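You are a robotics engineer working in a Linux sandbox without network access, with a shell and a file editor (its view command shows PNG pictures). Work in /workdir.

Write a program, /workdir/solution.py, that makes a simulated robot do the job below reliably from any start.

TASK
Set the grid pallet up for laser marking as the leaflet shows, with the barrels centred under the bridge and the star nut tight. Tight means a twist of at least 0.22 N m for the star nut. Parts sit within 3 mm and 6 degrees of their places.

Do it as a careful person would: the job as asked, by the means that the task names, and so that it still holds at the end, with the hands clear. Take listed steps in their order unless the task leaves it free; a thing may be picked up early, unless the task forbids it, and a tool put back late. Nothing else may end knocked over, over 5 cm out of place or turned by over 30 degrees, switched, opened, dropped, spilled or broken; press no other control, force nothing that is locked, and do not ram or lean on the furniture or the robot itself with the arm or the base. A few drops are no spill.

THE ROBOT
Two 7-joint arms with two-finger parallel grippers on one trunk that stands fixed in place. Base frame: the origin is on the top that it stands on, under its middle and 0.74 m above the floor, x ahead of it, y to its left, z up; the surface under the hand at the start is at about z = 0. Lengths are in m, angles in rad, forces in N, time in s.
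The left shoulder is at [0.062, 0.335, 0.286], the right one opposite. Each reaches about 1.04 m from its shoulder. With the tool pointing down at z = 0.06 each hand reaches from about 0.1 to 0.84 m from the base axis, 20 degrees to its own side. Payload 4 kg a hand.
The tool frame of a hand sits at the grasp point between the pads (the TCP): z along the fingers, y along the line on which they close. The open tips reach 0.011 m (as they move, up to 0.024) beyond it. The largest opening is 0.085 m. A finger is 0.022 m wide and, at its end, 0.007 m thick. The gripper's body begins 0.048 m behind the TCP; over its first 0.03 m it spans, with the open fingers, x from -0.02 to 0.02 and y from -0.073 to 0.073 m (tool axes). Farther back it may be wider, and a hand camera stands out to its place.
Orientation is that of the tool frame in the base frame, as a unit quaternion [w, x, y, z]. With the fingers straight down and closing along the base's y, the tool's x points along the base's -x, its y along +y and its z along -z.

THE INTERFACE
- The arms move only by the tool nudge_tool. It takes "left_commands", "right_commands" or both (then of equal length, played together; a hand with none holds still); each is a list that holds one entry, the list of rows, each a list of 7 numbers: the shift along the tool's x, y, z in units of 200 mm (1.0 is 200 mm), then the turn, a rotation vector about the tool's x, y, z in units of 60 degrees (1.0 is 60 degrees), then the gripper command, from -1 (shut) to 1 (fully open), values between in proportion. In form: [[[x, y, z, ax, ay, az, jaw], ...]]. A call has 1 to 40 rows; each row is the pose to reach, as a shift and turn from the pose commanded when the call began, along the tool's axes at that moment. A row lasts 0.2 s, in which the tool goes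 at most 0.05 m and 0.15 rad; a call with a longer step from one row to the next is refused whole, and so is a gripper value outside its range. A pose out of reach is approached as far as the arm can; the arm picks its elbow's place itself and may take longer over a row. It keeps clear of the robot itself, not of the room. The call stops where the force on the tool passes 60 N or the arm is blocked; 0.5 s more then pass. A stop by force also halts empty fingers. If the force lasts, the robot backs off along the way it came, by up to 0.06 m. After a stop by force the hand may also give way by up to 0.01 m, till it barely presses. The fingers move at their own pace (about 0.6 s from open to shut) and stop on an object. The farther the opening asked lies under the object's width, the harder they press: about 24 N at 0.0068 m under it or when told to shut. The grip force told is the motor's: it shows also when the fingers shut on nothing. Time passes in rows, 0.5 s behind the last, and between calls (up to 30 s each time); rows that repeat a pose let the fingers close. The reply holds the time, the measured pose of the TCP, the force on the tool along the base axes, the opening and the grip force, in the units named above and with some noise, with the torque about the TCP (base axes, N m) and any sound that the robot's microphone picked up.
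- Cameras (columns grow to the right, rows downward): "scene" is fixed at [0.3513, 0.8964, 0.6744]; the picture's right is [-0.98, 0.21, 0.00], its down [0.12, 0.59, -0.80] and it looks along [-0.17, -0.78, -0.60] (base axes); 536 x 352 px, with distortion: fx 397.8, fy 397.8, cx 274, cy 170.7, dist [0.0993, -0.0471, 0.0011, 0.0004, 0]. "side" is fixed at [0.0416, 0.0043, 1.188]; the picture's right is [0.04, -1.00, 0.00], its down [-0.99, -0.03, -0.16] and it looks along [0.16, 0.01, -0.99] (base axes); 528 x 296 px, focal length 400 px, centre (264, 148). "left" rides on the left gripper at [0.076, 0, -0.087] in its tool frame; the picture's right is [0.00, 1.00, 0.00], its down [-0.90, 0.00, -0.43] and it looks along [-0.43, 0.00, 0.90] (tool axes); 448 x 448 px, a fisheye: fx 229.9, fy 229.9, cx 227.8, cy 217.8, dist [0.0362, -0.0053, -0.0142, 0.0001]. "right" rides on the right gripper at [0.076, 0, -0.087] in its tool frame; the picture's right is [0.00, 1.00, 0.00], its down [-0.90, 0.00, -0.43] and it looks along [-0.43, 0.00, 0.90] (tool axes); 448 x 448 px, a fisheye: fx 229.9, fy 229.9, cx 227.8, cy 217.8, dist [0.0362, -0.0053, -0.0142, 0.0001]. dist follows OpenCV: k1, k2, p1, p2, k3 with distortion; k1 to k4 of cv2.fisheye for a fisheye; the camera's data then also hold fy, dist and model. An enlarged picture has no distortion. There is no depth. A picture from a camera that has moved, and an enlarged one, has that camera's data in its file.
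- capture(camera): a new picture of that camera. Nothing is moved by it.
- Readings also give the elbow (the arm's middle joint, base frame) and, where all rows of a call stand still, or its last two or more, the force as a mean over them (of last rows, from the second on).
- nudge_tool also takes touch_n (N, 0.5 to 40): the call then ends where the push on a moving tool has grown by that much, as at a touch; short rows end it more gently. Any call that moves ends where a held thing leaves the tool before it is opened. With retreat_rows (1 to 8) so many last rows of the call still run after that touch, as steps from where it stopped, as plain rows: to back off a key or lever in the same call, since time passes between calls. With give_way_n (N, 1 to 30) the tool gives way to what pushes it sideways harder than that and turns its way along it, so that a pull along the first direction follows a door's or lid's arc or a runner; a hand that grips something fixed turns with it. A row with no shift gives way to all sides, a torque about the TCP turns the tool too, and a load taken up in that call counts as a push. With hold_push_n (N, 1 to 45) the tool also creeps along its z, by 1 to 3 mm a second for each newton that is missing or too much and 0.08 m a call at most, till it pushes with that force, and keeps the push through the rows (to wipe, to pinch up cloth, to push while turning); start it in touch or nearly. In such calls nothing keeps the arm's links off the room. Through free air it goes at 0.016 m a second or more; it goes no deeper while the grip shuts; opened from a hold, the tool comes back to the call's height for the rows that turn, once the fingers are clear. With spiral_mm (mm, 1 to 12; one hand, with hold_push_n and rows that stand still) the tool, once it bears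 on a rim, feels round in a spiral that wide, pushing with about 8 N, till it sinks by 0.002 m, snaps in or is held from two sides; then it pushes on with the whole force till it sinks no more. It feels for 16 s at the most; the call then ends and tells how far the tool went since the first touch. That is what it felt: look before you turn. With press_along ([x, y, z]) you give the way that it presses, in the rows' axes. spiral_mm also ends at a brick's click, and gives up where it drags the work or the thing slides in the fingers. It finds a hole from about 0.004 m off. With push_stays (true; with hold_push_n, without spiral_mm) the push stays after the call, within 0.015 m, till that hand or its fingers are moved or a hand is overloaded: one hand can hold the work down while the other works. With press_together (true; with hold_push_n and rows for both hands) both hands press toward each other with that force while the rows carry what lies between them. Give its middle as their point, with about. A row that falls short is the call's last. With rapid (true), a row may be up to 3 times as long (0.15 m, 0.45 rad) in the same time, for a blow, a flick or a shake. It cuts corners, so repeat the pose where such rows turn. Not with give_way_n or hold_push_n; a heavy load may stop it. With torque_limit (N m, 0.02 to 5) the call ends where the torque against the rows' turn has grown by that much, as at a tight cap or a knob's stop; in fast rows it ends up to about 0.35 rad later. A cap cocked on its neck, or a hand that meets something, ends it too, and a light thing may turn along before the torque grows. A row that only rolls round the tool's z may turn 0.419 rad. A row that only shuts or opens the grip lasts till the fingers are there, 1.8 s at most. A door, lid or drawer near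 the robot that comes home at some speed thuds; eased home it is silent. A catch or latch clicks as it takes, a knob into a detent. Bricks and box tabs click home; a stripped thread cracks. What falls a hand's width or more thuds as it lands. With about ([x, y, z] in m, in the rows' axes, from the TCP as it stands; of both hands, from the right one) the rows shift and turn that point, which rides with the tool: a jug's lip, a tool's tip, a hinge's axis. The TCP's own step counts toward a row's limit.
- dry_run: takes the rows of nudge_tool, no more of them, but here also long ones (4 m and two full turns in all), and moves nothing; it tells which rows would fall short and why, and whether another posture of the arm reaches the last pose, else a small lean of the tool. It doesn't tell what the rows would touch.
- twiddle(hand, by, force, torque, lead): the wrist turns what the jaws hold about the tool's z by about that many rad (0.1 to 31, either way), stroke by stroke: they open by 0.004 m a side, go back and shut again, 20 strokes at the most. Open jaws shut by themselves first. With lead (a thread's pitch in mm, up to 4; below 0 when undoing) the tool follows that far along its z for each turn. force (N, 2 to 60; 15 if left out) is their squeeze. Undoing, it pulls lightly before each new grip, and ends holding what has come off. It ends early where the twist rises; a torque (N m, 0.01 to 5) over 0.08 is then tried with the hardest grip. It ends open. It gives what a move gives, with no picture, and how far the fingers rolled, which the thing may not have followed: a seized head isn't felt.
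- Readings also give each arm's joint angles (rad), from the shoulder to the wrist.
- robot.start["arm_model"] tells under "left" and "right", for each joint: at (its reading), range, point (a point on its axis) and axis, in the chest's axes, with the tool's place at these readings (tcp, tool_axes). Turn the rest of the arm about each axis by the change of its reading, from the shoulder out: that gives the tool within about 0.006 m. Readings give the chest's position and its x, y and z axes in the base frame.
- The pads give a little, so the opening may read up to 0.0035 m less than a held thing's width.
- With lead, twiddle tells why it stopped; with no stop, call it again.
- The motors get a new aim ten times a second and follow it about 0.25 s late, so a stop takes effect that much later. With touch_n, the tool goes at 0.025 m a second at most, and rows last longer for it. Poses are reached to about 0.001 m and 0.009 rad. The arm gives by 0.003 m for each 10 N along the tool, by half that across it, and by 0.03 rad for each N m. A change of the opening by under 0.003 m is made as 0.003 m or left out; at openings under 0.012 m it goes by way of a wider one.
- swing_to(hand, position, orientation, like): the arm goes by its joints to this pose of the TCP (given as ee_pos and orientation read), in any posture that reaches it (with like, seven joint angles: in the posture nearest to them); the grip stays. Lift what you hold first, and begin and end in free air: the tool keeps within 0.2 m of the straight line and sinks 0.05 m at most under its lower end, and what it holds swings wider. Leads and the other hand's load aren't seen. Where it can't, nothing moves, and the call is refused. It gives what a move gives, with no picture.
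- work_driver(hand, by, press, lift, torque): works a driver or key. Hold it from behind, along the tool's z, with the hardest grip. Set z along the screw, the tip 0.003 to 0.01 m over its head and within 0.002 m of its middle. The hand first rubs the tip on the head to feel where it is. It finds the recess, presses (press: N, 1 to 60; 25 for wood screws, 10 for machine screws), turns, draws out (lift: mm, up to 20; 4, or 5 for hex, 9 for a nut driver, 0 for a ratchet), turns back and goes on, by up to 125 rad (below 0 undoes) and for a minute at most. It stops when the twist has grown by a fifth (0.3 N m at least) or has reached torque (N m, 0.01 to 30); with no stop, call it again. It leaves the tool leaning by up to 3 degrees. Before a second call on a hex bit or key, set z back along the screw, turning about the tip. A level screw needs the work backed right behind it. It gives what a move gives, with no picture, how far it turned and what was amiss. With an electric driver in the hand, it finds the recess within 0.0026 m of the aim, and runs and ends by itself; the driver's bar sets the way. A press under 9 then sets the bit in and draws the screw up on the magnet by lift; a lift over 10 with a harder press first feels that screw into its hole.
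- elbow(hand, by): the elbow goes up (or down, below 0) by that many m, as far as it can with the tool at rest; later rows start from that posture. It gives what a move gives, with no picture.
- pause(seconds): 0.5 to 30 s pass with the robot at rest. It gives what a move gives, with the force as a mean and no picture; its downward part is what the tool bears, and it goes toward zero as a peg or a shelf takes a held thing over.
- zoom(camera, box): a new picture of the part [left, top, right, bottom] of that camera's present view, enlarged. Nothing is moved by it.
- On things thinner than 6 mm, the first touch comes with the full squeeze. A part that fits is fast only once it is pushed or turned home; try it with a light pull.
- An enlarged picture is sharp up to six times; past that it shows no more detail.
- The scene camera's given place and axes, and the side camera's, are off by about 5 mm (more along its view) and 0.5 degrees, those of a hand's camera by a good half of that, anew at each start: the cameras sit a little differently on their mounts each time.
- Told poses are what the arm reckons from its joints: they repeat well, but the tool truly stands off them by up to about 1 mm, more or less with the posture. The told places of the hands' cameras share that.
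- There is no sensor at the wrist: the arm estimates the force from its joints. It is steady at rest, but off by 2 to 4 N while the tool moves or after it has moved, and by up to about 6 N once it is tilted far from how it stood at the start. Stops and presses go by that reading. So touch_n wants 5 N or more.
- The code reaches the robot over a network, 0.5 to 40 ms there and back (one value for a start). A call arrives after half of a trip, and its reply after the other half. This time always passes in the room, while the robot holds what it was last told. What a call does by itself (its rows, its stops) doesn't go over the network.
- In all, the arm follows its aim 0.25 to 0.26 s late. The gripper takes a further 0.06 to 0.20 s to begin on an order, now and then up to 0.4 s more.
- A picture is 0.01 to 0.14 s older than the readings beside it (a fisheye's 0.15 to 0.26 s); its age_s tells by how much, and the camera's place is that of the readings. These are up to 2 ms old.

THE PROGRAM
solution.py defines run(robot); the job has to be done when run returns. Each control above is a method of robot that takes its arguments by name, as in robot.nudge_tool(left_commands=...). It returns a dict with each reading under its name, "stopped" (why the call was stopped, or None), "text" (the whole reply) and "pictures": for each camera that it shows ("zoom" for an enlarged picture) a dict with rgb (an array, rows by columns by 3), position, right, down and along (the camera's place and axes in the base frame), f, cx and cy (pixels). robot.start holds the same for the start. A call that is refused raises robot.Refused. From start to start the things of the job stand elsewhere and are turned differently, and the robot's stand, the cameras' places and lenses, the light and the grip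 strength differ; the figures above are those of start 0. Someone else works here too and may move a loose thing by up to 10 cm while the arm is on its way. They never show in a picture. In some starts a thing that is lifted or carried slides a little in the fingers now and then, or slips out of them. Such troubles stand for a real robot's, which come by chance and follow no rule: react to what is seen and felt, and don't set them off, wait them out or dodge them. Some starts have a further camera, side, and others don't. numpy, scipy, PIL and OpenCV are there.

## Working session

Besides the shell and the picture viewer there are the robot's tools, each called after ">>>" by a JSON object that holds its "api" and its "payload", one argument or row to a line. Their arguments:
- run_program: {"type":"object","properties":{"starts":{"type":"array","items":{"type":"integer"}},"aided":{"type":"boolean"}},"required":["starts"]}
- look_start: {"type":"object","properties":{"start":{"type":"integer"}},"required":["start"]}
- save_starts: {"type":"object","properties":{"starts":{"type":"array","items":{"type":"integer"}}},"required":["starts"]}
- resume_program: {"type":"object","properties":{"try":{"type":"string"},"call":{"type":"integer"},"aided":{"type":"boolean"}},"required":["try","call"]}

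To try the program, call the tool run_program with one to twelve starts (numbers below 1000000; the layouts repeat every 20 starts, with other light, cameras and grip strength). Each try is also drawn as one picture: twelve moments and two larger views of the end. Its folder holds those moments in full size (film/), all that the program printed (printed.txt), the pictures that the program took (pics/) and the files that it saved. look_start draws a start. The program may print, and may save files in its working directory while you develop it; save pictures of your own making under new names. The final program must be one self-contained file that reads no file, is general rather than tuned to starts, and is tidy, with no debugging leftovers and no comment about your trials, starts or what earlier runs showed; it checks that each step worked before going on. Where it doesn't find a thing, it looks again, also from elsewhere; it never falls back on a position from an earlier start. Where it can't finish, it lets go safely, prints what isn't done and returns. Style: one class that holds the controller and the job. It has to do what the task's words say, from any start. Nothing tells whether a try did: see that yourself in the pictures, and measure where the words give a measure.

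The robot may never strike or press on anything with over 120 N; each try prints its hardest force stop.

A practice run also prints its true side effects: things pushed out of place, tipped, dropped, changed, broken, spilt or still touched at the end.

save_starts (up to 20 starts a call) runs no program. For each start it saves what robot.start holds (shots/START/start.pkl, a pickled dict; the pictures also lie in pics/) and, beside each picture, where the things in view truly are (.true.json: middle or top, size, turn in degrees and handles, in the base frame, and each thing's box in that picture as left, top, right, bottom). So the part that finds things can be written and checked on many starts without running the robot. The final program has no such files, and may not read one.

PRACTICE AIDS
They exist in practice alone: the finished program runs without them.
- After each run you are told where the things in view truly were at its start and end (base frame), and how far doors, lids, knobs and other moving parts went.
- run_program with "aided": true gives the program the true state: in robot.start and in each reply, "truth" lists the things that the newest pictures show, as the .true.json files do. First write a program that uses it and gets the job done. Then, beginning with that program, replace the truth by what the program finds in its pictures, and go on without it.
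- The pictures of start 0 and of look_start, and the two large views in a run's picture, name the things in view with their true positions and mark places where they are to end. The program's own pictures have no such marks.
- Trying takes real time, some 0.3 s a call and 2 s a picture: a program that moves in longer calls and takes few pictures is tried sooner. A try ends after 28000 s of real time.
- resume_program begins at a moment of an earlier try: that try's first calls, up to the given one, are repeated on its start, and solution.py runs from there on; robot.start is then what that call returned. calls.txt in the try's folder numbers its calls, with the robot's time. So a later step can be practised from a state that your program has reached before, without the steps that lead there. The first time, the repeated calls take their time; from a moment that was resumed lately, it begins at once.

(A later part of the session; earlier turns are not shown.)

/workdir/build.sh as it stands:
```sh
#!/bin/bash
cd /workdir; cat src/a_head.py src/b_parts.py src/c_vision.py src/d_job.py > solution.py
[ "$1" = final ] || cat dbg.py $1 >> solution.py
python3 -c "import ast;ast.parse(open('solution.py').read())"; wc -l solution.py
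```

```bash
cd /workdir && sed -n 283,660p src/d_job.py
```

```text
        """
        other, home = OTHER[hand], self.lookout(hand, -1)
        if apart(self.tool(other), self.lookout(other, -1)) > 0.02 and self.pallet:
            self.park(other)
        pace = 0.024 if self.held else 0.036
        lowest = [0.04, CRUISE] if self.held else [max(CRUISE, self.headroom)]
        for attempt, floors in enumerate((lowest + [0.24, 0.32], [0.24, 0.32], [0.3])):
            if attempt:
                self.slide(hand, lifted(self.tool(hand) @ shift(z=-0.03), 0.2))
                if self.follow(hand, paced(self.route(hand, home, floors), pace)):
                    self.swing(hand, home)
            if attempt == 2 and not self.swing(hand, lifted(goal, 0.3)):
                break
            if self.follow(hand, paced(self.route(hand, goal, floors), pace)):
                if attempt or np.abs(self.readings[hand + "_joint angles"][:3]).max() < 2.7:
                    return True
            if self.held and not self.holds(self.held):
                break
        return False

    def park(self, hand):
        self.travel(hand, self.lookout(hand, -1))

    # --------------------------------------------------------------------------------- looking

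    def picture(self, hand, data, aim=None):
        """A picture with its camera's true pose and colours, and with what blocks its view."""
        if "tool" not in data:
            data["tool"], data["width"] = self.tool(hand), self.readings[hand + "_width"]
        pose, tcp = np.eye(4), data["tool"][:3, 3]
        pose[:3, :3] = np.c_[data["right"], data["down"], data["along"]]
        sight = self.sight.setdefault(hand, (tcp - data["position"]) @ pose[:3, :3])
        pose[:3, 3] = tcp - pose[:3, :3] @ sight
        rgb = np.float32(data["rgb"] * self.gain[hand])
        distance = pose[2, 3] if aim is None else np.linalg.norm(aim - pose[:3, 3])
        return SimpleNamespace(
            hand=hand, data=data, rgb=rgb, maps=colour_maps(rgb, distance / data["f"]), f=data["f"],
            cx=data["cx"], cy=data["cy"], fisheye=data["dist"] if data.get("model") == "fisheye" else None,
            pose=pose @ self.correction[hand],
            blinds=finger_boxes(data["tool"], data["width"]) + self.tall)

    def look(self, hand, points=None):
        """A picture of the hand's camera, enlarged round the points if there are any."""
        self.call("pause", seconds=0.5)
        if points is None:
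            return self.picture(hand, dict(self.robot.capture(camera=hand)["pictures"][hand]))
        view = self.first_views[hand]
        pixels = project(view, apply(view.data["tool"] @ np.linalg.inv(self.tool(hand)), points))
        size = np.array(view.rgb.shape[1::-1]) - 1
        low, high = np.clip(pixels.min(axis=0), 0, size), np.clip(pixels.max(axis=0), 0, size)
        half = np.clip(max(high - low) / 2 + 8, 38, 150)
        middle = np.clip((low + high) / 2, half, size - half)
        box = [int(value) for value in (*(middle - half), *(middle + half))]
        data = dict(self.robot.zoom(camera=hand, box=box)["pictures"]["zoom"])
        return self.picture(hand, data, points.mean(axis=0))

    def screened(self, pictures, point, but=None):
        """The pictures, with the known things near a point added to what blocks their view."""
        boxes = self.on_bench(but)
        near = box_distance(np.array([point]), packed(boxes))[0] < 0.12
        boxes = [(shift(z=-0.0015) @ pose, *size) for pose, *size in itertools.compress(boxes, near)]
        return [SimpleNamespace(**{**vars(picture), "blinds": picture.blinds + boxes})
                for picture in pictures]

    def look_round(self, yaw):
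        """Pictures of the whole bench, with the cameras turned by a yaw but for the parking places."""
        pictures = []
        for hand in HANDS:
            self.opening[hand] = OPEN
            for index in range(len(LOOKOUTS)):
                turned = turn("z", SIDE[hand] * yaw if index < len(LOOKOUTS) - 1 else 0)
                self.travel(hand, self.lookout(hand, index) @ turned)
                pictures.append(self.look(hand))
        return pictures

    def look_about(self, point, height, points=None):
        """Pictures of one place from three sides, taken from as near to it as a hand gets."""
        options, height = [], max(height, self.headroom)
        for hand in HANDS:
            x, y = point[:2] - self.shoulder[hand][:2]
            bearing, obstacles = np.arctan2(y, x), self.obstacles(hand)
            for radius in np.arange(0.3, 0.75, 0.02):
                above = apply(turn("z", bearing), (radius, 0, height)) + self.shoulder[hand] * (1, 1, 0)
                poses = [hand_pose(above, bearing + yaw) @ shift(0.03) for yaw in (-1.9, 0.0, 1.9)]
                room = min(self.gaps(hand, poses, hand_balls(OPEN), obstacles).min() - 0.005,
                           min(self.joint_room(hand, pose) for pose in poses))
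                options.append((abs(radius - np.hypot(x, y)) + 0.05 * radius + 100 * max(-room, 0),
                                hand, poses))
        _, hand, poses = min(options, key=lambda option: option[0])
        self.opening[hand] = OPEN
        if self.posture(hand, self.tool(hand))[5] * self.posture(hand, poses[0])[5] < 0:
            poses.reverse()
        pictures = []
        for pose in poses:
            self.travel(hand, pose)
            pictures.append(self.look(hand, points))
        return pictures

    def find_bench(self):
        """Finds the pallet, the leaflet and the parts, and calibrates the cameras."""
        for hand in HANDS:
            self.swing(hand, self.lookout(hand, 0))
        pictures = []
        for yaw in LOOK_YAWS:
            pictures += self.look_round(yaw)
            places = search(pictures, PALLET, PALLET.rests, (0.35, 0.0), (0.3, 0.5), 0.003)
            if places:
                break
        else:
            raise RuntimeError("the pallet was not found")
        pallet = places[0][1]
        x, y = pallet[:2, 3]
        self.centre = x - 0.04, y
        for picture in pictures:
            picture.blinds += boxes_of(PALLET, pallet)
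        self.tall.append((shift(x + 0.375, y, 0.5), (0.02, 1.0, 0.5), 0.0))      # the wall
        for _, leaflet in search(pictures, LEAFLET, [np.eye(4)], (x + 0.2, y), (0.15, 0.5), 0.003)[:1]:
            self.tall.append((leaflet @ turn("y", 0.5) @ shift(z=0.15), (0, 0.21, 0.15), 0.003))
            self.keep_out.append((leaflet @ shift(0.105), (0.1, 0.232, 0.08), 0.0))
        self.low += boxes_of(PALLET, pallet)
        for hand in HANDS[::-1]:
            self.calibrate(hand, pallet)
        self.low = boxes_of(PALLET, self.pallet["left"])
        pictures = [self.picture(picture.hand, picture.data) for picture in pictures]
        for kind in (RACK, TRAY):
            for _, pose in search(pictures, kind, kind.rests, self.centre, BENCH, 0.003):
                if self.vacant(kind, pose):
                    self.low += boxes_of(kind, pose)
                    self.keep_out += boxes_of(kind, shift(z=0.003) @ pose)
                    break
        for kind, count in KIT:
            places = search(pictures, kind, [shift(z=kind.stand) @ kind.rests[0]], self.centre, BENCH)
            places.sort(key=lambda place: -place[0] - 0.4 * mat_round(pictures, kind, place[1]))
            for _, pose in places:
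                if count and self.vacant(kind, pose):
                    self.things.append(loose_part(kind, pose))
                    count -= 1

    def calibrate(self, hand, pallet):
        """Looks at the hole grid from several sides for the camera's true pose and the pallet's."""
        bearing = np.arctan2(*(pallet[:3, 3] - self.shoulder[hand])[1::-1])
        views = []
        for yaw, height in GRID_VIEWS:
            self.travel(hand, hand_pose((*pallet[:2, 3], height), bearing + yaw) @ shift(-0.04))
            picture = self.look(hand, apply(pallet, HOLES * (1.1, 1.1, 1)))
            seen, share = fit([picture], PALLET, pallet, pallet, (0.014, 0.014, 0, 0, 0, 0.06),
                              (0.02, 0.02, 0.02, 0.03, 0.03, 0.1))
            if share > 0.35:
                views.append((picture, seen))
            if len(views) == 4:
                break
        if len(views) < 2:
            raise RuntimeError("the pallet's holes could not be made out")

        def misses(guess):
            grid = apply(shift(*guess[6:8]) @ turn("z", guess[8]), HOLES)
            result = [guess[:3] / 0.004, guess[3:6] / 0.006]
            for picture, seen in views:
                camera = picture.pose @ twist(guess[:6])
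                rays = apply(np.linalg.inv(picture.pose) @ seen, HOLES) @ camera[:3, :3].T
                met = camera[:3, 3] + rays * (TOP - camera[2, 3]) / rays[:, 2:]
                result.append((met - grid)[:, :2].ravel() / MM)
            return np.concatenate(result)

        best = least_squares(misses, np.r_[np.zeros(6), pallet[:2, 3], heading(pallet)], x_scale=MM).x
        self.correction[hand] = twist(best[:6])
        self.pallet[hand] = shift(*best[6:8]) @ turn("z", best[8])
        face = np.median([colour_at(picture, apply(seen, HOLES + (0.015, 0.015, 0)))
                          for picture, seen in views], axis=(0, 1))
        self.gain[hand] = face.mean() / face
        rings = np.stack([circle(9, 20, *at) for at in GRID])
        tints = []
        for picture, seen in views:
            red, _, blue = np.moveaxis(colour_at(picture, apply(seen, rings)).mean(axis=1), -1, 0)
            tints.append(np.log(red / blue))
        self.by_tint = HOLES[np.argsort(np.median(tints, axis=0))]

    def vacant(self, kind, pose):
        """Whether a thing could rest here, beside or upon all that is known."""
        middle, bottom = apply(pose, kind.middle), bottom_of(kind, pose)
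        free = box_distance(middle[None], packed(self.keep_out + self.tall + self.on_bench())).min()
        borne = box_distance(np.array([(*middle[:2], bottom)]), packed(self.on_bench())).min()
        return free > min(kind.half) / 2 - 0.002 and (borne < 0.012 or bottom < kind.stand + 0.005)

    def identify(self, kind, point, guesses, again=True):
        """Looks closely at a place; gives the share of a part's edges seen there, and the part."""
        size = np.linalg.norm(kind.half) + 0.01
        pictures = self.screened(self.look_about(point, 0.125, point + circle(size / MM, 0)), point)
        solid = packed([(shift(z=-0.001) @ pose, *sizes) for pose, *sizes in self.on_bench()])
        options = [locate(pictures, kind, point, solid)]
        options += [refit(pictures, kind, guess, 0.012) for guess in guesses]
        for hole in apply(self.pallet[pictures[0].hand], HOLES) if kind is PIN else []:
            if np.hypot(*(hole - point)[:2]) < 0.012:
                options.append(fit(pictures, PIN, shift(*hole) @ shift(z=-SOCKET), shift(*hole),
                                   np.zeros(6), np.repeat([0.0005, 0.01], 3)))
        plain = np.inf if kind in (PIN, BARREL) else 0.6       # no other thing passes for it so well
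        share, pose = max(((share * (share > plain or self.vacant(kind, pose)), pose)
                           for pose, share in options),
                          key=lambda option: option[0] + 0.04 * (option[1][2, 2] > 0.9))   # few turn over
        middle = apply(pose, kind.middle)
        if again and share > 0.28 and np.hypot(*(middle - point)[:2]) > 0.02:
            return self.identify(kind, middle, [pose], False)
        return share, loose_part(kind, pose, pictures[0].hand)

    def seek(self, kind, pictures, centre, reach, hint=None):
        """Looks closely at the likeliest places of a missing part in these pictures, and lists it."""
        def near(a, b):
            return np.hypot(*(a - b)[:2]) < 0.02

        rests = [shift(z=height) @ rest for rest in kind.rests for height in {0, kind.stand, 0.02, 0.04}
                 if apply(rest, kind.middle)[2] < 0.025]
        found = [(score + 0.15 * mat_round(pictures, kind, pose) ** 4, apply(pose, kind.middle), pose)
                 for score, pose in search(pictures, kind, rests, centre, reach) if self.vacant(kind, pose)]
        places = []
        for score, point, _ in sorted(found + [(0.6, hint, None)], key=lambda place: -place[0]):
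            if point is not None and not any(near(point, other) for _, other in places):
                doubts = sum(sought is kind and near(point, other) for sought, other in self.doubts)
                places.append((score - 0.15 * doubts, point))
        best = 0.36, None
        for _, point in sorted(places, key=lambda place: -place[0])[:5]:
            self.doubts.append((kind, point))
            guesses = [pose for _, middle, pose in found if near(point, middle)][:6]
            best = max(best, self.identify(kind, point, guesses), key=lambda option: option[0])
            if best[0] > 0.45:
                break
        if best[1] is not None:
            self.things.insert(0, best[1])
            self.things[0].sure, self.headroom = best[0] > 0.45, 0.0

    def lose(self, thing, point=None):
        """Strikes a part from the list and looks for it where it was thought to be and round a point."""
        self.things = [other for other in self.things if other is not thing]
        self.headroom = top_of(thing) + 0.05 if thing.turns else 0.0
        point = middle_of(thing) if point is None else point
        self.seek(thing.kind, self.look_about(point, CRUISE), point[:2], (0.18, 0.18), middle_of(thing))

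    def measure(self, thing, pictures, span=0.008):
        """Tells whether the pictures show a part about where it was thought to lie, and corrects that."""
        pictures = self.screened(pictures, middle_of(thing), thing)
        pose, share = lengthwise(pictures, thing.kind, *refit(pictures, thing.kind, thing.pose, span))
        if share > 0.4:
            thing.pose, thing.seen_by = pose, pictures[0].hand
        return share > 0.4

    def examine(self, thing):
        """Measures a part from three sides."""
        points = around(thing.kind, thing.pose)
        return self.measure(thing, self.look_about(middle_of(thing), CRUISE, points), WIDELY)

    # -------------------------------------------------------------------------------- planning

    def cost(self, hand, pose, width, openings, obstacles):
        """How awkward it is to take or leave a part at this pose, and the best opening for it."""
        way = [pose, shift(z=0.012) @ pose, shift(z=0.035) @ pose, hover(pose),
               lifted(pose, CRUISE), lifted(hover(pose), CRUISE)]
        room = min(self.joint_room(hand, pose) for pose in way[:1] + way[3:])
        if room < 0 or pose[2, 3] + tip_reach(width) * pose[2, 2] - 0.011 * abs(pose[2, 0]) < 0.0005:
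            return np.inf, None
        best, shut = (np.inf, None), self.gaps(hand, way[:1], hand_balls(width), obstacles)
        for rank, extra in enumerate(openings):
            opening = min(width + extra, OPEN)
            gaps = np.minimum(self.gaps(hand, way, hand_balls(opening), obstacles), shut)
            crowding = (np.clip(1 - gaps / 0.01, 0, 1) ** 2).sum() + 3000 * max(-gaps.min(), 0)
            best = min(best, (crowding + 0.4 * rank, opening))
            if crowding < 0.4 or shut.min() < -0.005:
                break
        repeats = sum(apart(pose, other) < distance and close_to(pose, other, distance, angle)
                      for other, distance, angle in self.tried)
        return best[0] + max(1 - room / 0.4, 0) ** 2 + 4 * repeats, best[1]

    def grips(self, thing, jaws, leans):
        """Ways to hold a part: (cost for being lopsided, tool pose, that pose on the part, width)."""
        kind, up = thing.kind, thing.pose[2, :3]
        shifts = [(aside, higher) for aside, higher in SHIFTS if higher < 0.003 or not kind.rounding]
        for rank, way in enumerate(jaws):
            spots = [spot for spot in way.spots if thing.turns or spot[2] == way.spots[0][2]]
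            for axis in way.axes[np.abs(way.axes @ up) < (0.1 if thing.flat else 0.72)]:
                pose = levelled(kind, thing.pose, up - (axis @ up) * axis)
                from_part, (x, y, _) = np.linalg.inv(pose), pose[:3, :3] @ axis
                for spot, lean, (aside, higher) in itertools.product(spots, leans, shifts):
                    point = apply(pose, spot) + aside * np.array([-y, x, 0])
                    point[2] = (max(point[2] - 0.006, 0.0008) + higher
                                + 0.006 * np.cos(lean) + 0.011 * abs(np.sin(lean)))
                    tool = hand_pose(point, np.arctan2(x, -y), lean)
                    tool = tool @ shift(z=0.006 - tip_reach(way.width))
                    grip = from_part @ tool
                    cost = (3 * abs(lean) + 40 * abs(spot[0]) + 150 * higher + 300 * abs(aside)
                            + (6 + 1000 * higher) * abs(axis @ up) + 0.5 * rank
                            + (500 * shallow(kind, grip, way.width)) ** 2)
                    yield cost, tool, grip, way.width

    def best_release(self, hand, grip, width, goals, obstacles):
        """The cheapest of these poses to bring a part to that is held so: (cost, pose)."""
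        best = np.inf, None
        for goal in upright_for(grip, goals):
            pose = goal @ grip
            cost = 0.1 * abs(self.posture(hand, pose)[5]) + abs(lean_of(pose))
            if cost < best[0]:
                cost += self.cost(hand, pose, width, (0.012, 0.006), obstacles)[0]
                best = min(best, (cost, goal), key=lambda option: option[0])
        return best

    def plan(self, thing, goals, obstacles, jaws, leans=LEANS):
        """The cheapest way to move a part to one of the goals; goals and obstacles are for each hand."""
        goals = {hand: variants(thing.kind, goals[hand]) for hand in HANDS}
        body = packed(boxes_of(thing.kind, np.eye(4)))
        best, limit = SimpleNamespace(cost=HOPELESS), HOPELESS
        for lopsided, pose, grip, width in sorted(self.grips(thing, jaws, leans), key=lambda grip: grip[0]):
            if lopsided > limit:
                break
            palm = np.array(KNUCKLES + [ball for ball in hand_balls(width) if ball[3] > 0.015])
            if (not len(upright_for(grip, goals["left"]))
                    or (box_distance(apply(grip, palm[:, :3]), body).min(axis=1) < palm[:, 3]).any()):
                continue
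            for hand in HANDS:
                cost, opening = self.cost(hand, pose, width, (0.02, 0.012, 0.006), obstacles[hand])
                away = step_between(self.tool(hand), hover(pose))
                cost += lopsided + 0.5 * min(np.linalg.norm(away[:3]), 0.6) + 0.1 * np.linalg.norm(away[3:])
                if cost < best.cost:
                    leaving, goal = self.best_release(hand, grip, width, goals[hand], obstacles[hand])
                    if cost + leaving < best.cost:
                        best = SimpleNamespace(cost=cost + leaving, hand=hand, pick=pose, grip=grip,
                                               width=width, opening=opening, goal=goal, step=None)
                        limit = (lopsided + best.cost) / 2
        return best

    def free_spots(self, hand, thing, rest):
        """Poses for a part to rest so on the bare mat, where it is easy to get at, turned all round."""
        points = np.array([(x, self.centre[1] + y, 0.015)
                           for x in np.arange(0.12, 0.53, 0.02) for y in np.arange(-0.46, 0.47, 0.02)])
        room = box_distance(points, self.obstacles(hand, but=thing)).min(axis=1) - max(thing.kind.half)
        reach = np.abs(np.hypot(*(points - self.shoulder[hand])[:, :2].T) - 0.44)
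        merit = (np.minimum(room, 0.06) - np.maximum(reach - 0.14, 0)
                 - 0.05 * np.hypot(*(points - middle_of(thing))[:, :2].T))
        spot = shift(*points[merit.argmax(), :2])
        return [spot @ turn("z", yaw) @ rest for yaw in np.arange(16) * np.pi / 8]

    def pushes(self, thing):
        """Ways to push a part lengthwise into the open: (cost, hand, tool pose behind it, shift)."""
        kind, lengths = thing.kind, np.arange(0, 0.33, 0.01)
        body = apply(thing.pose, skin(kind, 200)[0] + kind.middle)
        others = packed(self.keep_out + self.tall + self.on_bench(but=thing))
        obstacles = {hand: self.obstacles(hand, but=thing) for hand in HANDS}
        for forth, aslant in itertools.product((0, np.pi), (0, 0.04, -0.04, 0.1, -0.1, 0.2, -0.2)):
            yaw = heading(thing.pose) + forth + aslant
            ahead = turn("z", yaw)[:3, 0]
            room = np.array([box_distance(body + length * ahead, others).min() for length in lengths])
            free = np.minimum.accumulate(room) > min(room[0], 0) - 0.002
            gains = (np.minimum(room, 0.03) - room[0] - 0.03 * lengths)[free]
            if gains.max() < 0.005:
                continue
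            way = (lengths[gains.argmax()] + 0.01) * ahead
            x, y, _ = middle_of(thing) - (kind.half[0] + 0.02) * ahead
            for hand, side, aside in itertools.product(HANDS, (1, -1), (0, 0.007, -0.007)):
                pose = hand_pose((x, y, tip_reach(0) + 0.001), yaw + side * np.pi / 2) @ shift(aside)
                cost = max(self.cost(hand, shift(*share * way) @ pose, 0, (0,), obstacles[hand])[0]
                           for share in np.linspace(0, 1, 6))
                yield cost + 10 * abs(aslant) + 200 * (abs(aside) - gains.max()), hand, pose, way

    def next_move(self, thing, step):
        """The plan that takes a part to its place, or else to the mat, nearer to upright if it can."""
        kind, options = thing.kind, []
        obstacles = {hand: self.obstacles(hand, but=thing) for hand in HANDS}
        nearer = {hand: self.free_spots(hand, thing, kind.rests[max(thing.turns - 1, 0)]) for hand in HANDS}
        if thing.flat and not thing.turns:
            plan = self.plan(thing, {hand: [self.pallet[hand] @ step.place] for hand in HANDS},
                             obstacles, kind.jaws[:1], LEANS[:1] if kind is NUT else LEANS)
            plan.step = step
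            options.append((plan.cost - 4 * step.tries, plan))
        if not options or options[0][0] > 2:
            plan = self.plan(thing, nearer, obstacles, kind.jaws)
            options.append((plan.cost, plan))
        if thing.turns and options[0][0] > 8:       # it may first go where the turn comes easier
            spots = np.vstack([self.free_spots(hand, thing, thing.rest)[::2] for hand in HANDS])
            onward = np.array([self.plan(loose_part(kind, spot), nearer, obstacles, kind.jaws,
                                         STEEP_LEANS).cost for spot in spots])
            easy = dict.fromkeys(HANDS, spots[onward < onward.min() + 1])
            plan = self.plan(thing, easy, obstacles, kind.jaws)
```

```bash
cd /workdir && ./build.sh x_hem.py && cat dbg.py && cat sm.py && diff -r src src_v10
```

```text
1677 solution.py

# ===== dev only
import pickle as _pk, time as _tm, sys as _sys
np.set_printoptions(precision=1,suppress=True,linewidth=200)
_J=[None]; _FITS=[]; _TRUTH={}; _SEEK=[]; _Q=[0]
_F=open('log.txt','w')
def _log(*a): print('%6.1f'%_J[0].readings['clock'],*a,file=_F,flush=True)
def _yaw(P): return np.degrees(heading(P))
def _desc(k,P): return '%s yaw %.1f tilt %.1f'%(apply(P,k.middle)*1e3,_yaw(P),np.degrees(np.arccos(np.clip(P[2,2],-1,1))))
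def _true(k,P,tr):
    tr=[t for t in tr or [] if t['name']==k.name]
    if not tr: return ''
    t=min(tr,key=lambda t:np.linalg.norm(apply(P,k.middle)-t['centre']))
    return '| true %s yaw %s tilt %s'%(np.array(t['centre'])*1e3,t['yaw'],t['tilt'])
def _pk1(p): return dict(data=p.data,pose=p.pose,gain=_J[0].gain[p.hand],blinds=p.blinds,hand=p.hand)
_fit0=fit
def fit(pictures,kind,guess,frame,span,trust):
    P,sh=_fit0(pictures,kind,guess,frame,span,trust)
    if _Q[0]: return P,sh
    st=step_between(frame,P@np.linalg.inv(guess)@frame)*1e3
    _log('   fit#%d'%len(_FITS),kind.name[-6:],'x%d'%len(pictures) if len(pictures)>1 else '','share %.2f'%sh,'step',st,'' if kind is PALLET else _desc(kind,P)+_true(kind,P,_TRUTH.get('t')))
    _FITS.append(dict(_pk1(pictures[0]),all=[_pk1(p) for p in pictures],kind=kind.name,guess=guess,frame=frame,span=span,trust=trust,P=P,share=sh,truth=_TRUTH.get('t'),clock=_J[0].readings['clock']))
    return P,sh
_loc0=locate
def locate(pictures,kind,centre,solid):
    _Q[0]=1; P,sh=_loc0(pictures,kind,centre,solid); _Q[0]=0
    _log('   locate#%d'%len(_FITS),kind.name[-6:],'at',centre*1e3,'share %.2f'%sh,_desc(kind,P)+_true(kind,P,_TRUTH.get('t')))
    _FITS.append(dict(_pk1(pictures[0]),all=[_pk1(p) for p in pictures],kind=kind.name,centre=centre,solid=solid,P=P,share=sh,truth=_TRUTH.get('t'),clock=_J[0].readings['clock']))
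    return P,sh
class _R:
    def __init__(s,r): s.r=r; s.start=r.start; s.Refused=r.Refused
    def __getattr__(s,n):
        def f(**kw):
            try: r=getattr(s.r,n)(**kw)
            except s.r.Refused as x: _log('REFUSED',n,str(x)[:200]); raise
            if n=='swing_to' and r['stopped']: _log('SWINGSTOP',r['stopped'][:200])
            if r.get('truth') and n in('zoom','capture'): _TRUTH['t']=r['truth']['things'] if isinstance(r['truth'],dict) else r['truth']
            o={k:v for k,v in kw.items() if 'commands' not in k and k not in('position','orientation','like')}
            if n=='twiddle' or 'spiral_mm' in kw: h=kw.get('hand') or ('left' if 'left_commands' in kw else 'right'); _log('  ',n,np.array(r[h+'_ee_pos'])*1e3,'F',r[h+'_wrist_force'],'w %.1f'%(r[h+'_width']*1e3),(r['stopped'] or '')[:75],[(k[-14:],v) for k,v in r.items() if 'since' in k or 'rolled' in k or 'sound' in k])
            elif n=='nudge_tool' and (r['stopped'] or 'touch_n' in kw or 'sound' in r['text'].lower()):
                h='left' if 'left_commands' in kw else 'right'
                _log('   nudge',o,'->',(r['stopped'] or '').replace('stopped in ','').replace('the force on the tool changed by as much as was asked','TOUCH').split(';')[0],np.array(r[h+'_ee_pos'])*1e3,'F',r[h+'_wrist_force'],'w %.1f'%(r[h+'_width']*1e3),[l for l in r['text'].split('\n') if 'sound' in l.lower()] or '')
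            return r
        return f
def _wrap(name,after,before=None):
    f0=getattr(PalletJob,name)
    def f(s,*a,**k):
        if before: before(s,a)
        t=_tm.process_time(); r=f0(s,*a,**k); after(s,a,k,r,_tm.process_time()-t); return r
    setattr(PalletJob,name,f)
def _parts(s): return ' '.join('%s%s%s'%(x.kind.name.split()[-1][:2],np.int32(middle_of(x)*1e3),'' if not x.turns and x.flat else 'T%d%s'%(x.turns,'' if x.flat else 't')) for x in s.things if not x.placed)
_wrap('next_move',lambda s,a,k,r,t:_log('  NOPLAN',a[0].kind.name) if r is None else _log('  plan',a[0].kind.name,'FINAL' if r.step else 'DETOUR %s'%(r.goal[:2,3]*1e3),'cost %.1f'%r.cost,r.hand,'lean %.2f>%.2f'%(lean_of(r.pick),lean_of(r.goal@r.grip)),'w %d open %d'%(r.width*1e3,r.opening*1e3),'grip',r.grip[:3,3]*1e3,'q7 %.1f'%s.posture(r.hand,r.pick)[5],'%.1f'%s.posture(r.hand,r.goal@r.grip)[5],'cpu %.1f'%t))
_wrap('find_bench',lambda s,a,k,r,t:_log('parts',_parts(s)))
def _sk(s,a): _SEEK.append(dict(kind=a[0].name,pics=[_pk1(p) for p in a[1]],centre=a[2],reach=a[3],truth=_TRUTH.get('t'),boxes=s.on_bench(),out=s.keep_out+s.tall,pallet=s.pallet,clock=s.readings['clock'])); _log('SEEK#%d'%(len(_SEEK)-1),a[0].name,'truth',[(np.int32(np.array(t['centre'])*1e3).tolist(),t['yaw'],t['tilt']) for t in _TRUTH.get('t') or [] if t['name']==a[0].name])
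_wrap('seek',lambda s,a,k,r,t:_log('   sought',_parts(s)[:60]),_sk)
_wrap('travel',lambda s,a,k,r,t:(r and np.linalg.norm(s.elbow(a[0],a[1])-s.readings[a[0]+'_elbow'])<0.2) or _log('  TRAVEL',a[0],r,step_between(s.tool(a[0]),a[1])*1e3,'elbow z %.2f off %.2f'%(s.readings[a[0]+'_elbow'][2],np.linalg.norm(s.elbow(a[0],a[1])-s.readings[a[0]+'_elbow']))))
_wrap('travel',lambda s,a,k,r,t:_log('   Q',a[0],s.readings[a[0]+'_joint angles'][:3],'model %.2f %.2f'%tuple(s.posture(a[0],s.tool(a[0]))[:2]*(-SIDE[a[0]],1))))
_wrap('swing',lambda s,a,k,r,t:_log('UNWIND',a[0],r,s.readings[a[0]+'_joint angles'][:3]),lambda s,a:_log('   before',s.readings[a[0]+'_joint angles'][:3]))
_wrap('settle',lambda s,a,k,r,t:_log('   settle',step_between(s.tool(a[0]),a[1])*1e3))
_wrap('lower',lambda s,a,k,r,t:_log('   lower left %.1f'%(r*1e3)))
_wrap('set_jaws',lambda s,a,k,r,t:_log('   jaws %.1f -> %.1f'%(a[1]*1e3,s.readings[a[0]+'_width']*1e3),'N',s.readings[a[0]+'_finger_force']))
_wrap('work_on',lambda s,a,k,r,t:a[0].thing and _log('PUT',a[0].kind.name,'tries',a[0].tries))
_wrap('recover',lambda s,a,k,r,t:0,lambda s,a:_log('SLIP',s.held.kind.name,'tool',s.tool(a[0])[:3,3]*1e3))
_wrap('lose',lambda s,a,k,r,t:0,lambda s,a:_log('LOST',a[0].kind.name,'at',middle_of(a[0])*1e3))
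_wrap('lay_aside',lambda s,a,k,r,t:0,lambda s,a:_log('ASIDE',s.held.kind.name))
_wrap('review',lambda s,a,k,r,t:0,lambda s,a:_log('REVIEW'))
_wrap('tighten',lambda s,a,k,r,t:0,lambda s,a:_log('   seat z %.1f'%((s.held.pose[2,3]+(s.tool(a[0])-s.tool(a[0])@np.linalg.inv(s.held.grip))[2,3])*1e3)))
_wrap('push_out',lambda s,a,k,r,t:_log('DRAG',a[0].kind.name,r,'to',middle_of(a[0])*1e3,'cpu %.1f'%t))
def _dump(): _pk.dump(_FITS,open('fits.pkl','wb')); _pk.dump(_SEEK,open('seek.pkl','wb'))
def run(robot):
    j=PalletJob(_R(robot)); _J[0]=j
    try: j.run()
    except Exception:
        import traceback; traceback.print_exc(file=_sys.stdout)
    _dump()
# summary of runs: python3 sm.py 018 [-v]
import sys,glob,re
for f in sorted(glob.glob('runs/%s*/log.txt'%sys.argv[1]),key=lambda f:int(f.split('start')[1].split('/')[0])):
    L=open(f).read().split('\n'); ev=[]; el=0
    for l in L:
        w=l.split()
        if len(w)<2: continue
        if w[1]=='TRAVEL' and w[3]=='True': el=max(el,float(w[-1])); continue
        if w[1]=='TRAVEL' and 'INJECT' in ev[-1:][0:1].__repr__(): continue
        if w[1] in('SLIP','LOST','ASIDE','TRAVEL','NOPLAN','INJECT','REFUSED','SWINGSTOP','DRAG') or w[1]=='UNWIND' and float(w[0])>30: ev.append('%s:%s@%d'%(w[1],w[3][:3] if w[1]!='TRAVEL' else w[3],float(w[0])))
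        elif w[1]=='plan' and 'DETOUR' in l and not (ev and ev[-1].startswith('DET')): ev.append('DET@%d'%float(w[0]))
        elif w[1]=='nudge_tool': ev.append('SPIRAL@%d'%float(w[0]))
        elif w[1].startswith('locate'): ev.append('loc'+re.search(r'share (\S+)',l)[1][1:])
        elif '-l' in sys.argv and w[1].startswith('fit') and float(re.search(r'share (\S+)',l)[1])<0.42: ev.append('low:%s%s%s'%(w[1][3:],w[2][-3:],re.search(r'share (\S+)',l)[1][1:]))
        elif w[1]=='nudge' and "'touch_n': 14" in l: ev.append('PUSH@%d'%float(w[0]))
        elif w[1]=='nudge' and 'touch_n' not in l: ev.append('STOP@%d'%float(w[0]))
    n=sum(l.split()[1:2]==['PUT'] for l in L); pr=open(f.replace('log.txt','printed.txt')).read().strip()
    print(f.split('/')[1],'put',n,'elb',el,'t',L[-2].split()[0],' '.join(ev),pr[-300:])
diff -r src/d_job.py src_v10/d_job.py
14c14
< AWKWARD, HOPELESS = 8.0, 30.0   # the cost of a move that may well fail, and of one not worth trying
---
> HOPELESS = 30.0                 # the cost of a move that is not worth trying
620,641d619
<     def pushes(self, thing):
<         """Ways to push a part lengthwise into the open: (cost, hand, tool pose behind it, shift)."""
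<         kind, lengths = thing.kind, np.arange(0, 0.33, 0.01)
<         body = apply(thing.pose, skin(kind, 200)[0] + kind.middle)
<         others = packed(self.keep_out + self.tall + self.on_bench(but=thing))
<         obstacles = {hand: self.obstacles(hand, but=thing) for hand in HANDS}
<         for forth, aslant in itertools.product((0, np.pi), (0, 0.04, -0.04, 0.1, -0.1, 0.2, -0.2)):
<             yaw = heading(thing.pose) + forth + aslant
<             ahead = turn("z", yaw)[:3, 0]
<             room = np.array([box_distance(body + length * ahead, others).min() for length in lengths])
<             free = np.minimum.accumulate(room) > min(room[0], 0) - 0.002
<             gains = (np.minimum(room, 0.03) - room[0] - 0.03 * lengths)[free]
<             if gains.max() < 0.005:
<                 continue
<             way = (lengths[gains.argmax()] + 0.01) * ahead
<             x, y, _ = middle_of(thing) - (kind.half[0] + 0.02) * ahead
<             for hand, side, aside in itertools.product(HANDS, (1, -1), (0, 0.007, -0.007)):
<                 pose = hand_pose((x, y, tip_reach(0) + 0.001), yaw + side * np.pi / 2) @ shift(aside)
<                 cost = max(self.cost(hand, shift(*share * way) @ pose, 0, (0,), obstacles[hand])[0]
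<                            for share in np.linspace(0, 1, 6))
<                 yield cost + 10 * abs(aslant) + 200 * (abs(aside) - gains.max()), hand, pose, way
< 
672,686d649
<     def push_out(self, thing):
<         """Pushes a hemmed-in part out along the mat with shut fingers; tells whether it was tried."""
<         if thing.kind.rounding or abs(thing.pose[2, 0]) > 0.1 or bottom_of(thing.kind, thing.pose) > 0.003:
<             return False
<         cost, hand, pose, way = min(self.pushes(thing), key=lambda push: push[0], default=[np.inf] * 4)
<         if cost > AWKWARD:
<             return False
<         self.opening[hand] = 0.0
<         if self.travel(hand, shift(z=0.04) @ pose):
<             if self.lower(hand, pose[2, 3], 0.003, 8) < 0.002:
<                 self.slide(hand, shift(*way) @ self.tool(hand), 0.005, touch_n=15)
<                 thing.pose = shift(*self.tool(hand)[:2, 3] - pose[:2, 3]) @ thing.pose
<             self.slide(hand, shift(z=0.04) @ self.tool(hand))
<         return True
< 
693c656
<             if sure and (plan is None or plan.cost > AWKWARD) and self.push_out(thing) or plan is None:
---
>             if plan is None:
```

>>> {"api": "run_program", "payload": {
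  "starts": [177,178,179],
  "aided": true
}}

```text
start 177: the program ran to its end; ended at 3139 s after 1186 calls; force stops 0; side effects: none; picture: runs/044_start177/film.png
truly, at the start (base frame, m): locating pin middle [0.511, 0.288, 0.015], turned -87.0 degrees; locating pin middle [0.202, 0.245, 0.015], turned 68.0 degrees; locating pin middle [0.352, 0.428, 0.015], turned 173.0 degrees; locating pin middle [0.481, 0.339, 0.015], turned 169.0 degrees; sensor barrel middle [0.29, -0.347, 0.018], turned -90.0 degrees; sensor barrel middle [0.29, -0.399, 0.018], turned -90.0 degrees; plate nest middle [0.37, 0.246, 0.013], turned -94.0 degrees; vee block middle [0.157, 0.131, 0.014], turned 12.0 degrees; blank tag middle [0.29, -0.253, 0.016], turned -90.0 degrees; clamp bridge middle [0.22, -0.095, 0.01], turned -71.0 degrees; star nut middle [0.511, -0.308, 0.013], turned -33.0 degrees; leaflet middle [0.587, -0.014, 0.133], turned -92.0 degrees
truly, at the end (base frame, m): locating pin middle [0.39, 0.02, 0.023], turned -143.0 degrees; sensor barrel middle [0.39, -0.01, 0.053], turned -90.0 degrees; sensor barrel middle [0.39, -0.07, 0.053], turned -90.0 degrees; plate nest middle [0.31, 0.02, 0.033], turned -90.0 degrees; vee block middle [0.39, -0.04, 0.034], turned 90.0 degrees; blank tag middle [0.311, 0.019, 0.044], turned -90.0 degrees; clamp bridge middle [0.268, -0.004, 0.01], turned -90.0 degrees; star nut middle [0.511, -0.308, 0.013], turned -33.0 degrees
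Not done: the clamp bridge could not be put in its place. Still to be set up: clamp bridge, star nut.

start 178: the program ran to its end; ended at 3138 s after 1185 calls; force stops 0; side effects: none; picture: runs/044_start178/film.png
truly, at the start (base frame, m): locating pin middle [0.215, 0.116, 0.015], turned 6.0 degrees; locating pin middle [0.256, 0.403, 0.015], turned 97.0 degrees; locating pin middle [0.323, 0.382, 0.015], turned 64.0 degrees; locating pin middle [0.475, -0.037, 0.015], turned -123.0 degrees; sensor barrel middle [0.29, -0.347, 0.018], turned -90.0 degrees; sensor barrel middle [0.29, -0.399, 0.018], turned -90.0 degrees; plate nest middle [0.345, 0.248, 0.013], turned 116.0 degrees; vee block middle [0.475, 0.298, 0.014], turned 74.0 degrees; blank tag middle [0.29, -0.253, 0.016], turned -90.0 degrees; clamp bridge middle [0.24, -0.025, 0.01], turned -111.0 degrees; star nut middle [0.205, -0.156, 0.013], turned 83.0 degrees; leaflet middle [0.622, -0.013, 0.133], turned -90.0 degrees
truly, at the end (base frame, m): locating pin middle [0.39, 0.02, 0.023], turned 146.0 degrees; locating pin middle [0.39, -0.1, 0.023], turned -36.0 degrees; sensor barrel middle [0.391, -0.01, 0.053], turned -90.0 degrees; sensor barrel middle [0.391, -0.07, 0.053], turned -90.0 degrees; plate nest middle [0.31, 0.02, 0.033], turned -90.0 degrees; vee block middle [0.39, -0.04, 0.034], turned -90.0 degrees; blank tag middle [0.31, 0.02, 0.044], turned -90.0 degrees; clamp bridge middle [0.268, -0.045, 0.01], turned -90.0 degrees; star nut middle [0.205, -0.156, 0.013], turned 83.0 degrees
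Not done: the clamp bridge could not be put in its place. Still to be set up: clamp bridge, star nut.

start 179: the program ran to its end; ended at 2759 s after 1098 calls; force stops 0; side effects: none; picture: runs/044_start179/film.png
truly, at the start (base frame, m): locating pin middle [0.345, 0.147, 0.015], turned 77.0 degrees; locating pin middle [0.166, 0.042, 0.015], turned -143.0 degrees; locating pin middle [0.315, 0.299, 0.015], turned -94.0 degrees; locating pin middle [0.127, 0.176, 0.015], turned 60.0 degrees; sensor barrel middle [0.29, -0.397, 0.018], turned -90.0 degrees; sensor barrel middle [0.29, -0.449, 0.018], turned -90.0 degrees; plate nest middle [0.173, -0.087, 0.013], turned 158.0 degrees; vee block middle [0.486, 0.317, 0.014], turned -1.0 degrees; blank tag middle [0.29, -0.303, 0.016], turned -90.0 degrees; clamp bridge middle [0.427, -0.252, 0.01], turned -34.0 degrees; star nut middle [0.205, -0.308, 0.013], turned 27.0 degrees; leaflet middle [0.611, -0.145, 0.133], turned -92.0 degrees
truly, at the end (base frame, m): locating pin middle [0.39, -0.15, 0.023], turned 88.0 degrees; locating pin middle [0.31, 0.01, 0.023], turned -131.0 degrees; locating pin middle [0.39, -0.03, 0.023], turned 7.0 degrees; locating pin middle [0.31, -0.07, 0.023], turned 49.0 degrees; sensor barrel middle [0.39, -0.061, 0.053], turned -90.0 degrees; sensor barrel middle [0.39, -0.121, 0.053], turned -90.0 degrees; plate nest middle [0.31, -0.03, 0.033], turned 90.0 degrees; vee block middle [0.39, -0.091, 0.034], turned -90.0 degrees; blank tag middle [0.311, -0.03, 0.044], turned 90.0 degrees; clamp bridge middle [0.267, -0.093, 0.01], turned 90.0 degrees; star nut middle [0.205, -0.308, 0.013], turned 27.0 degrees
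Not done: the clamp bridge could not be put in its place. Still to be set up: clamp bridge, star nut.
```

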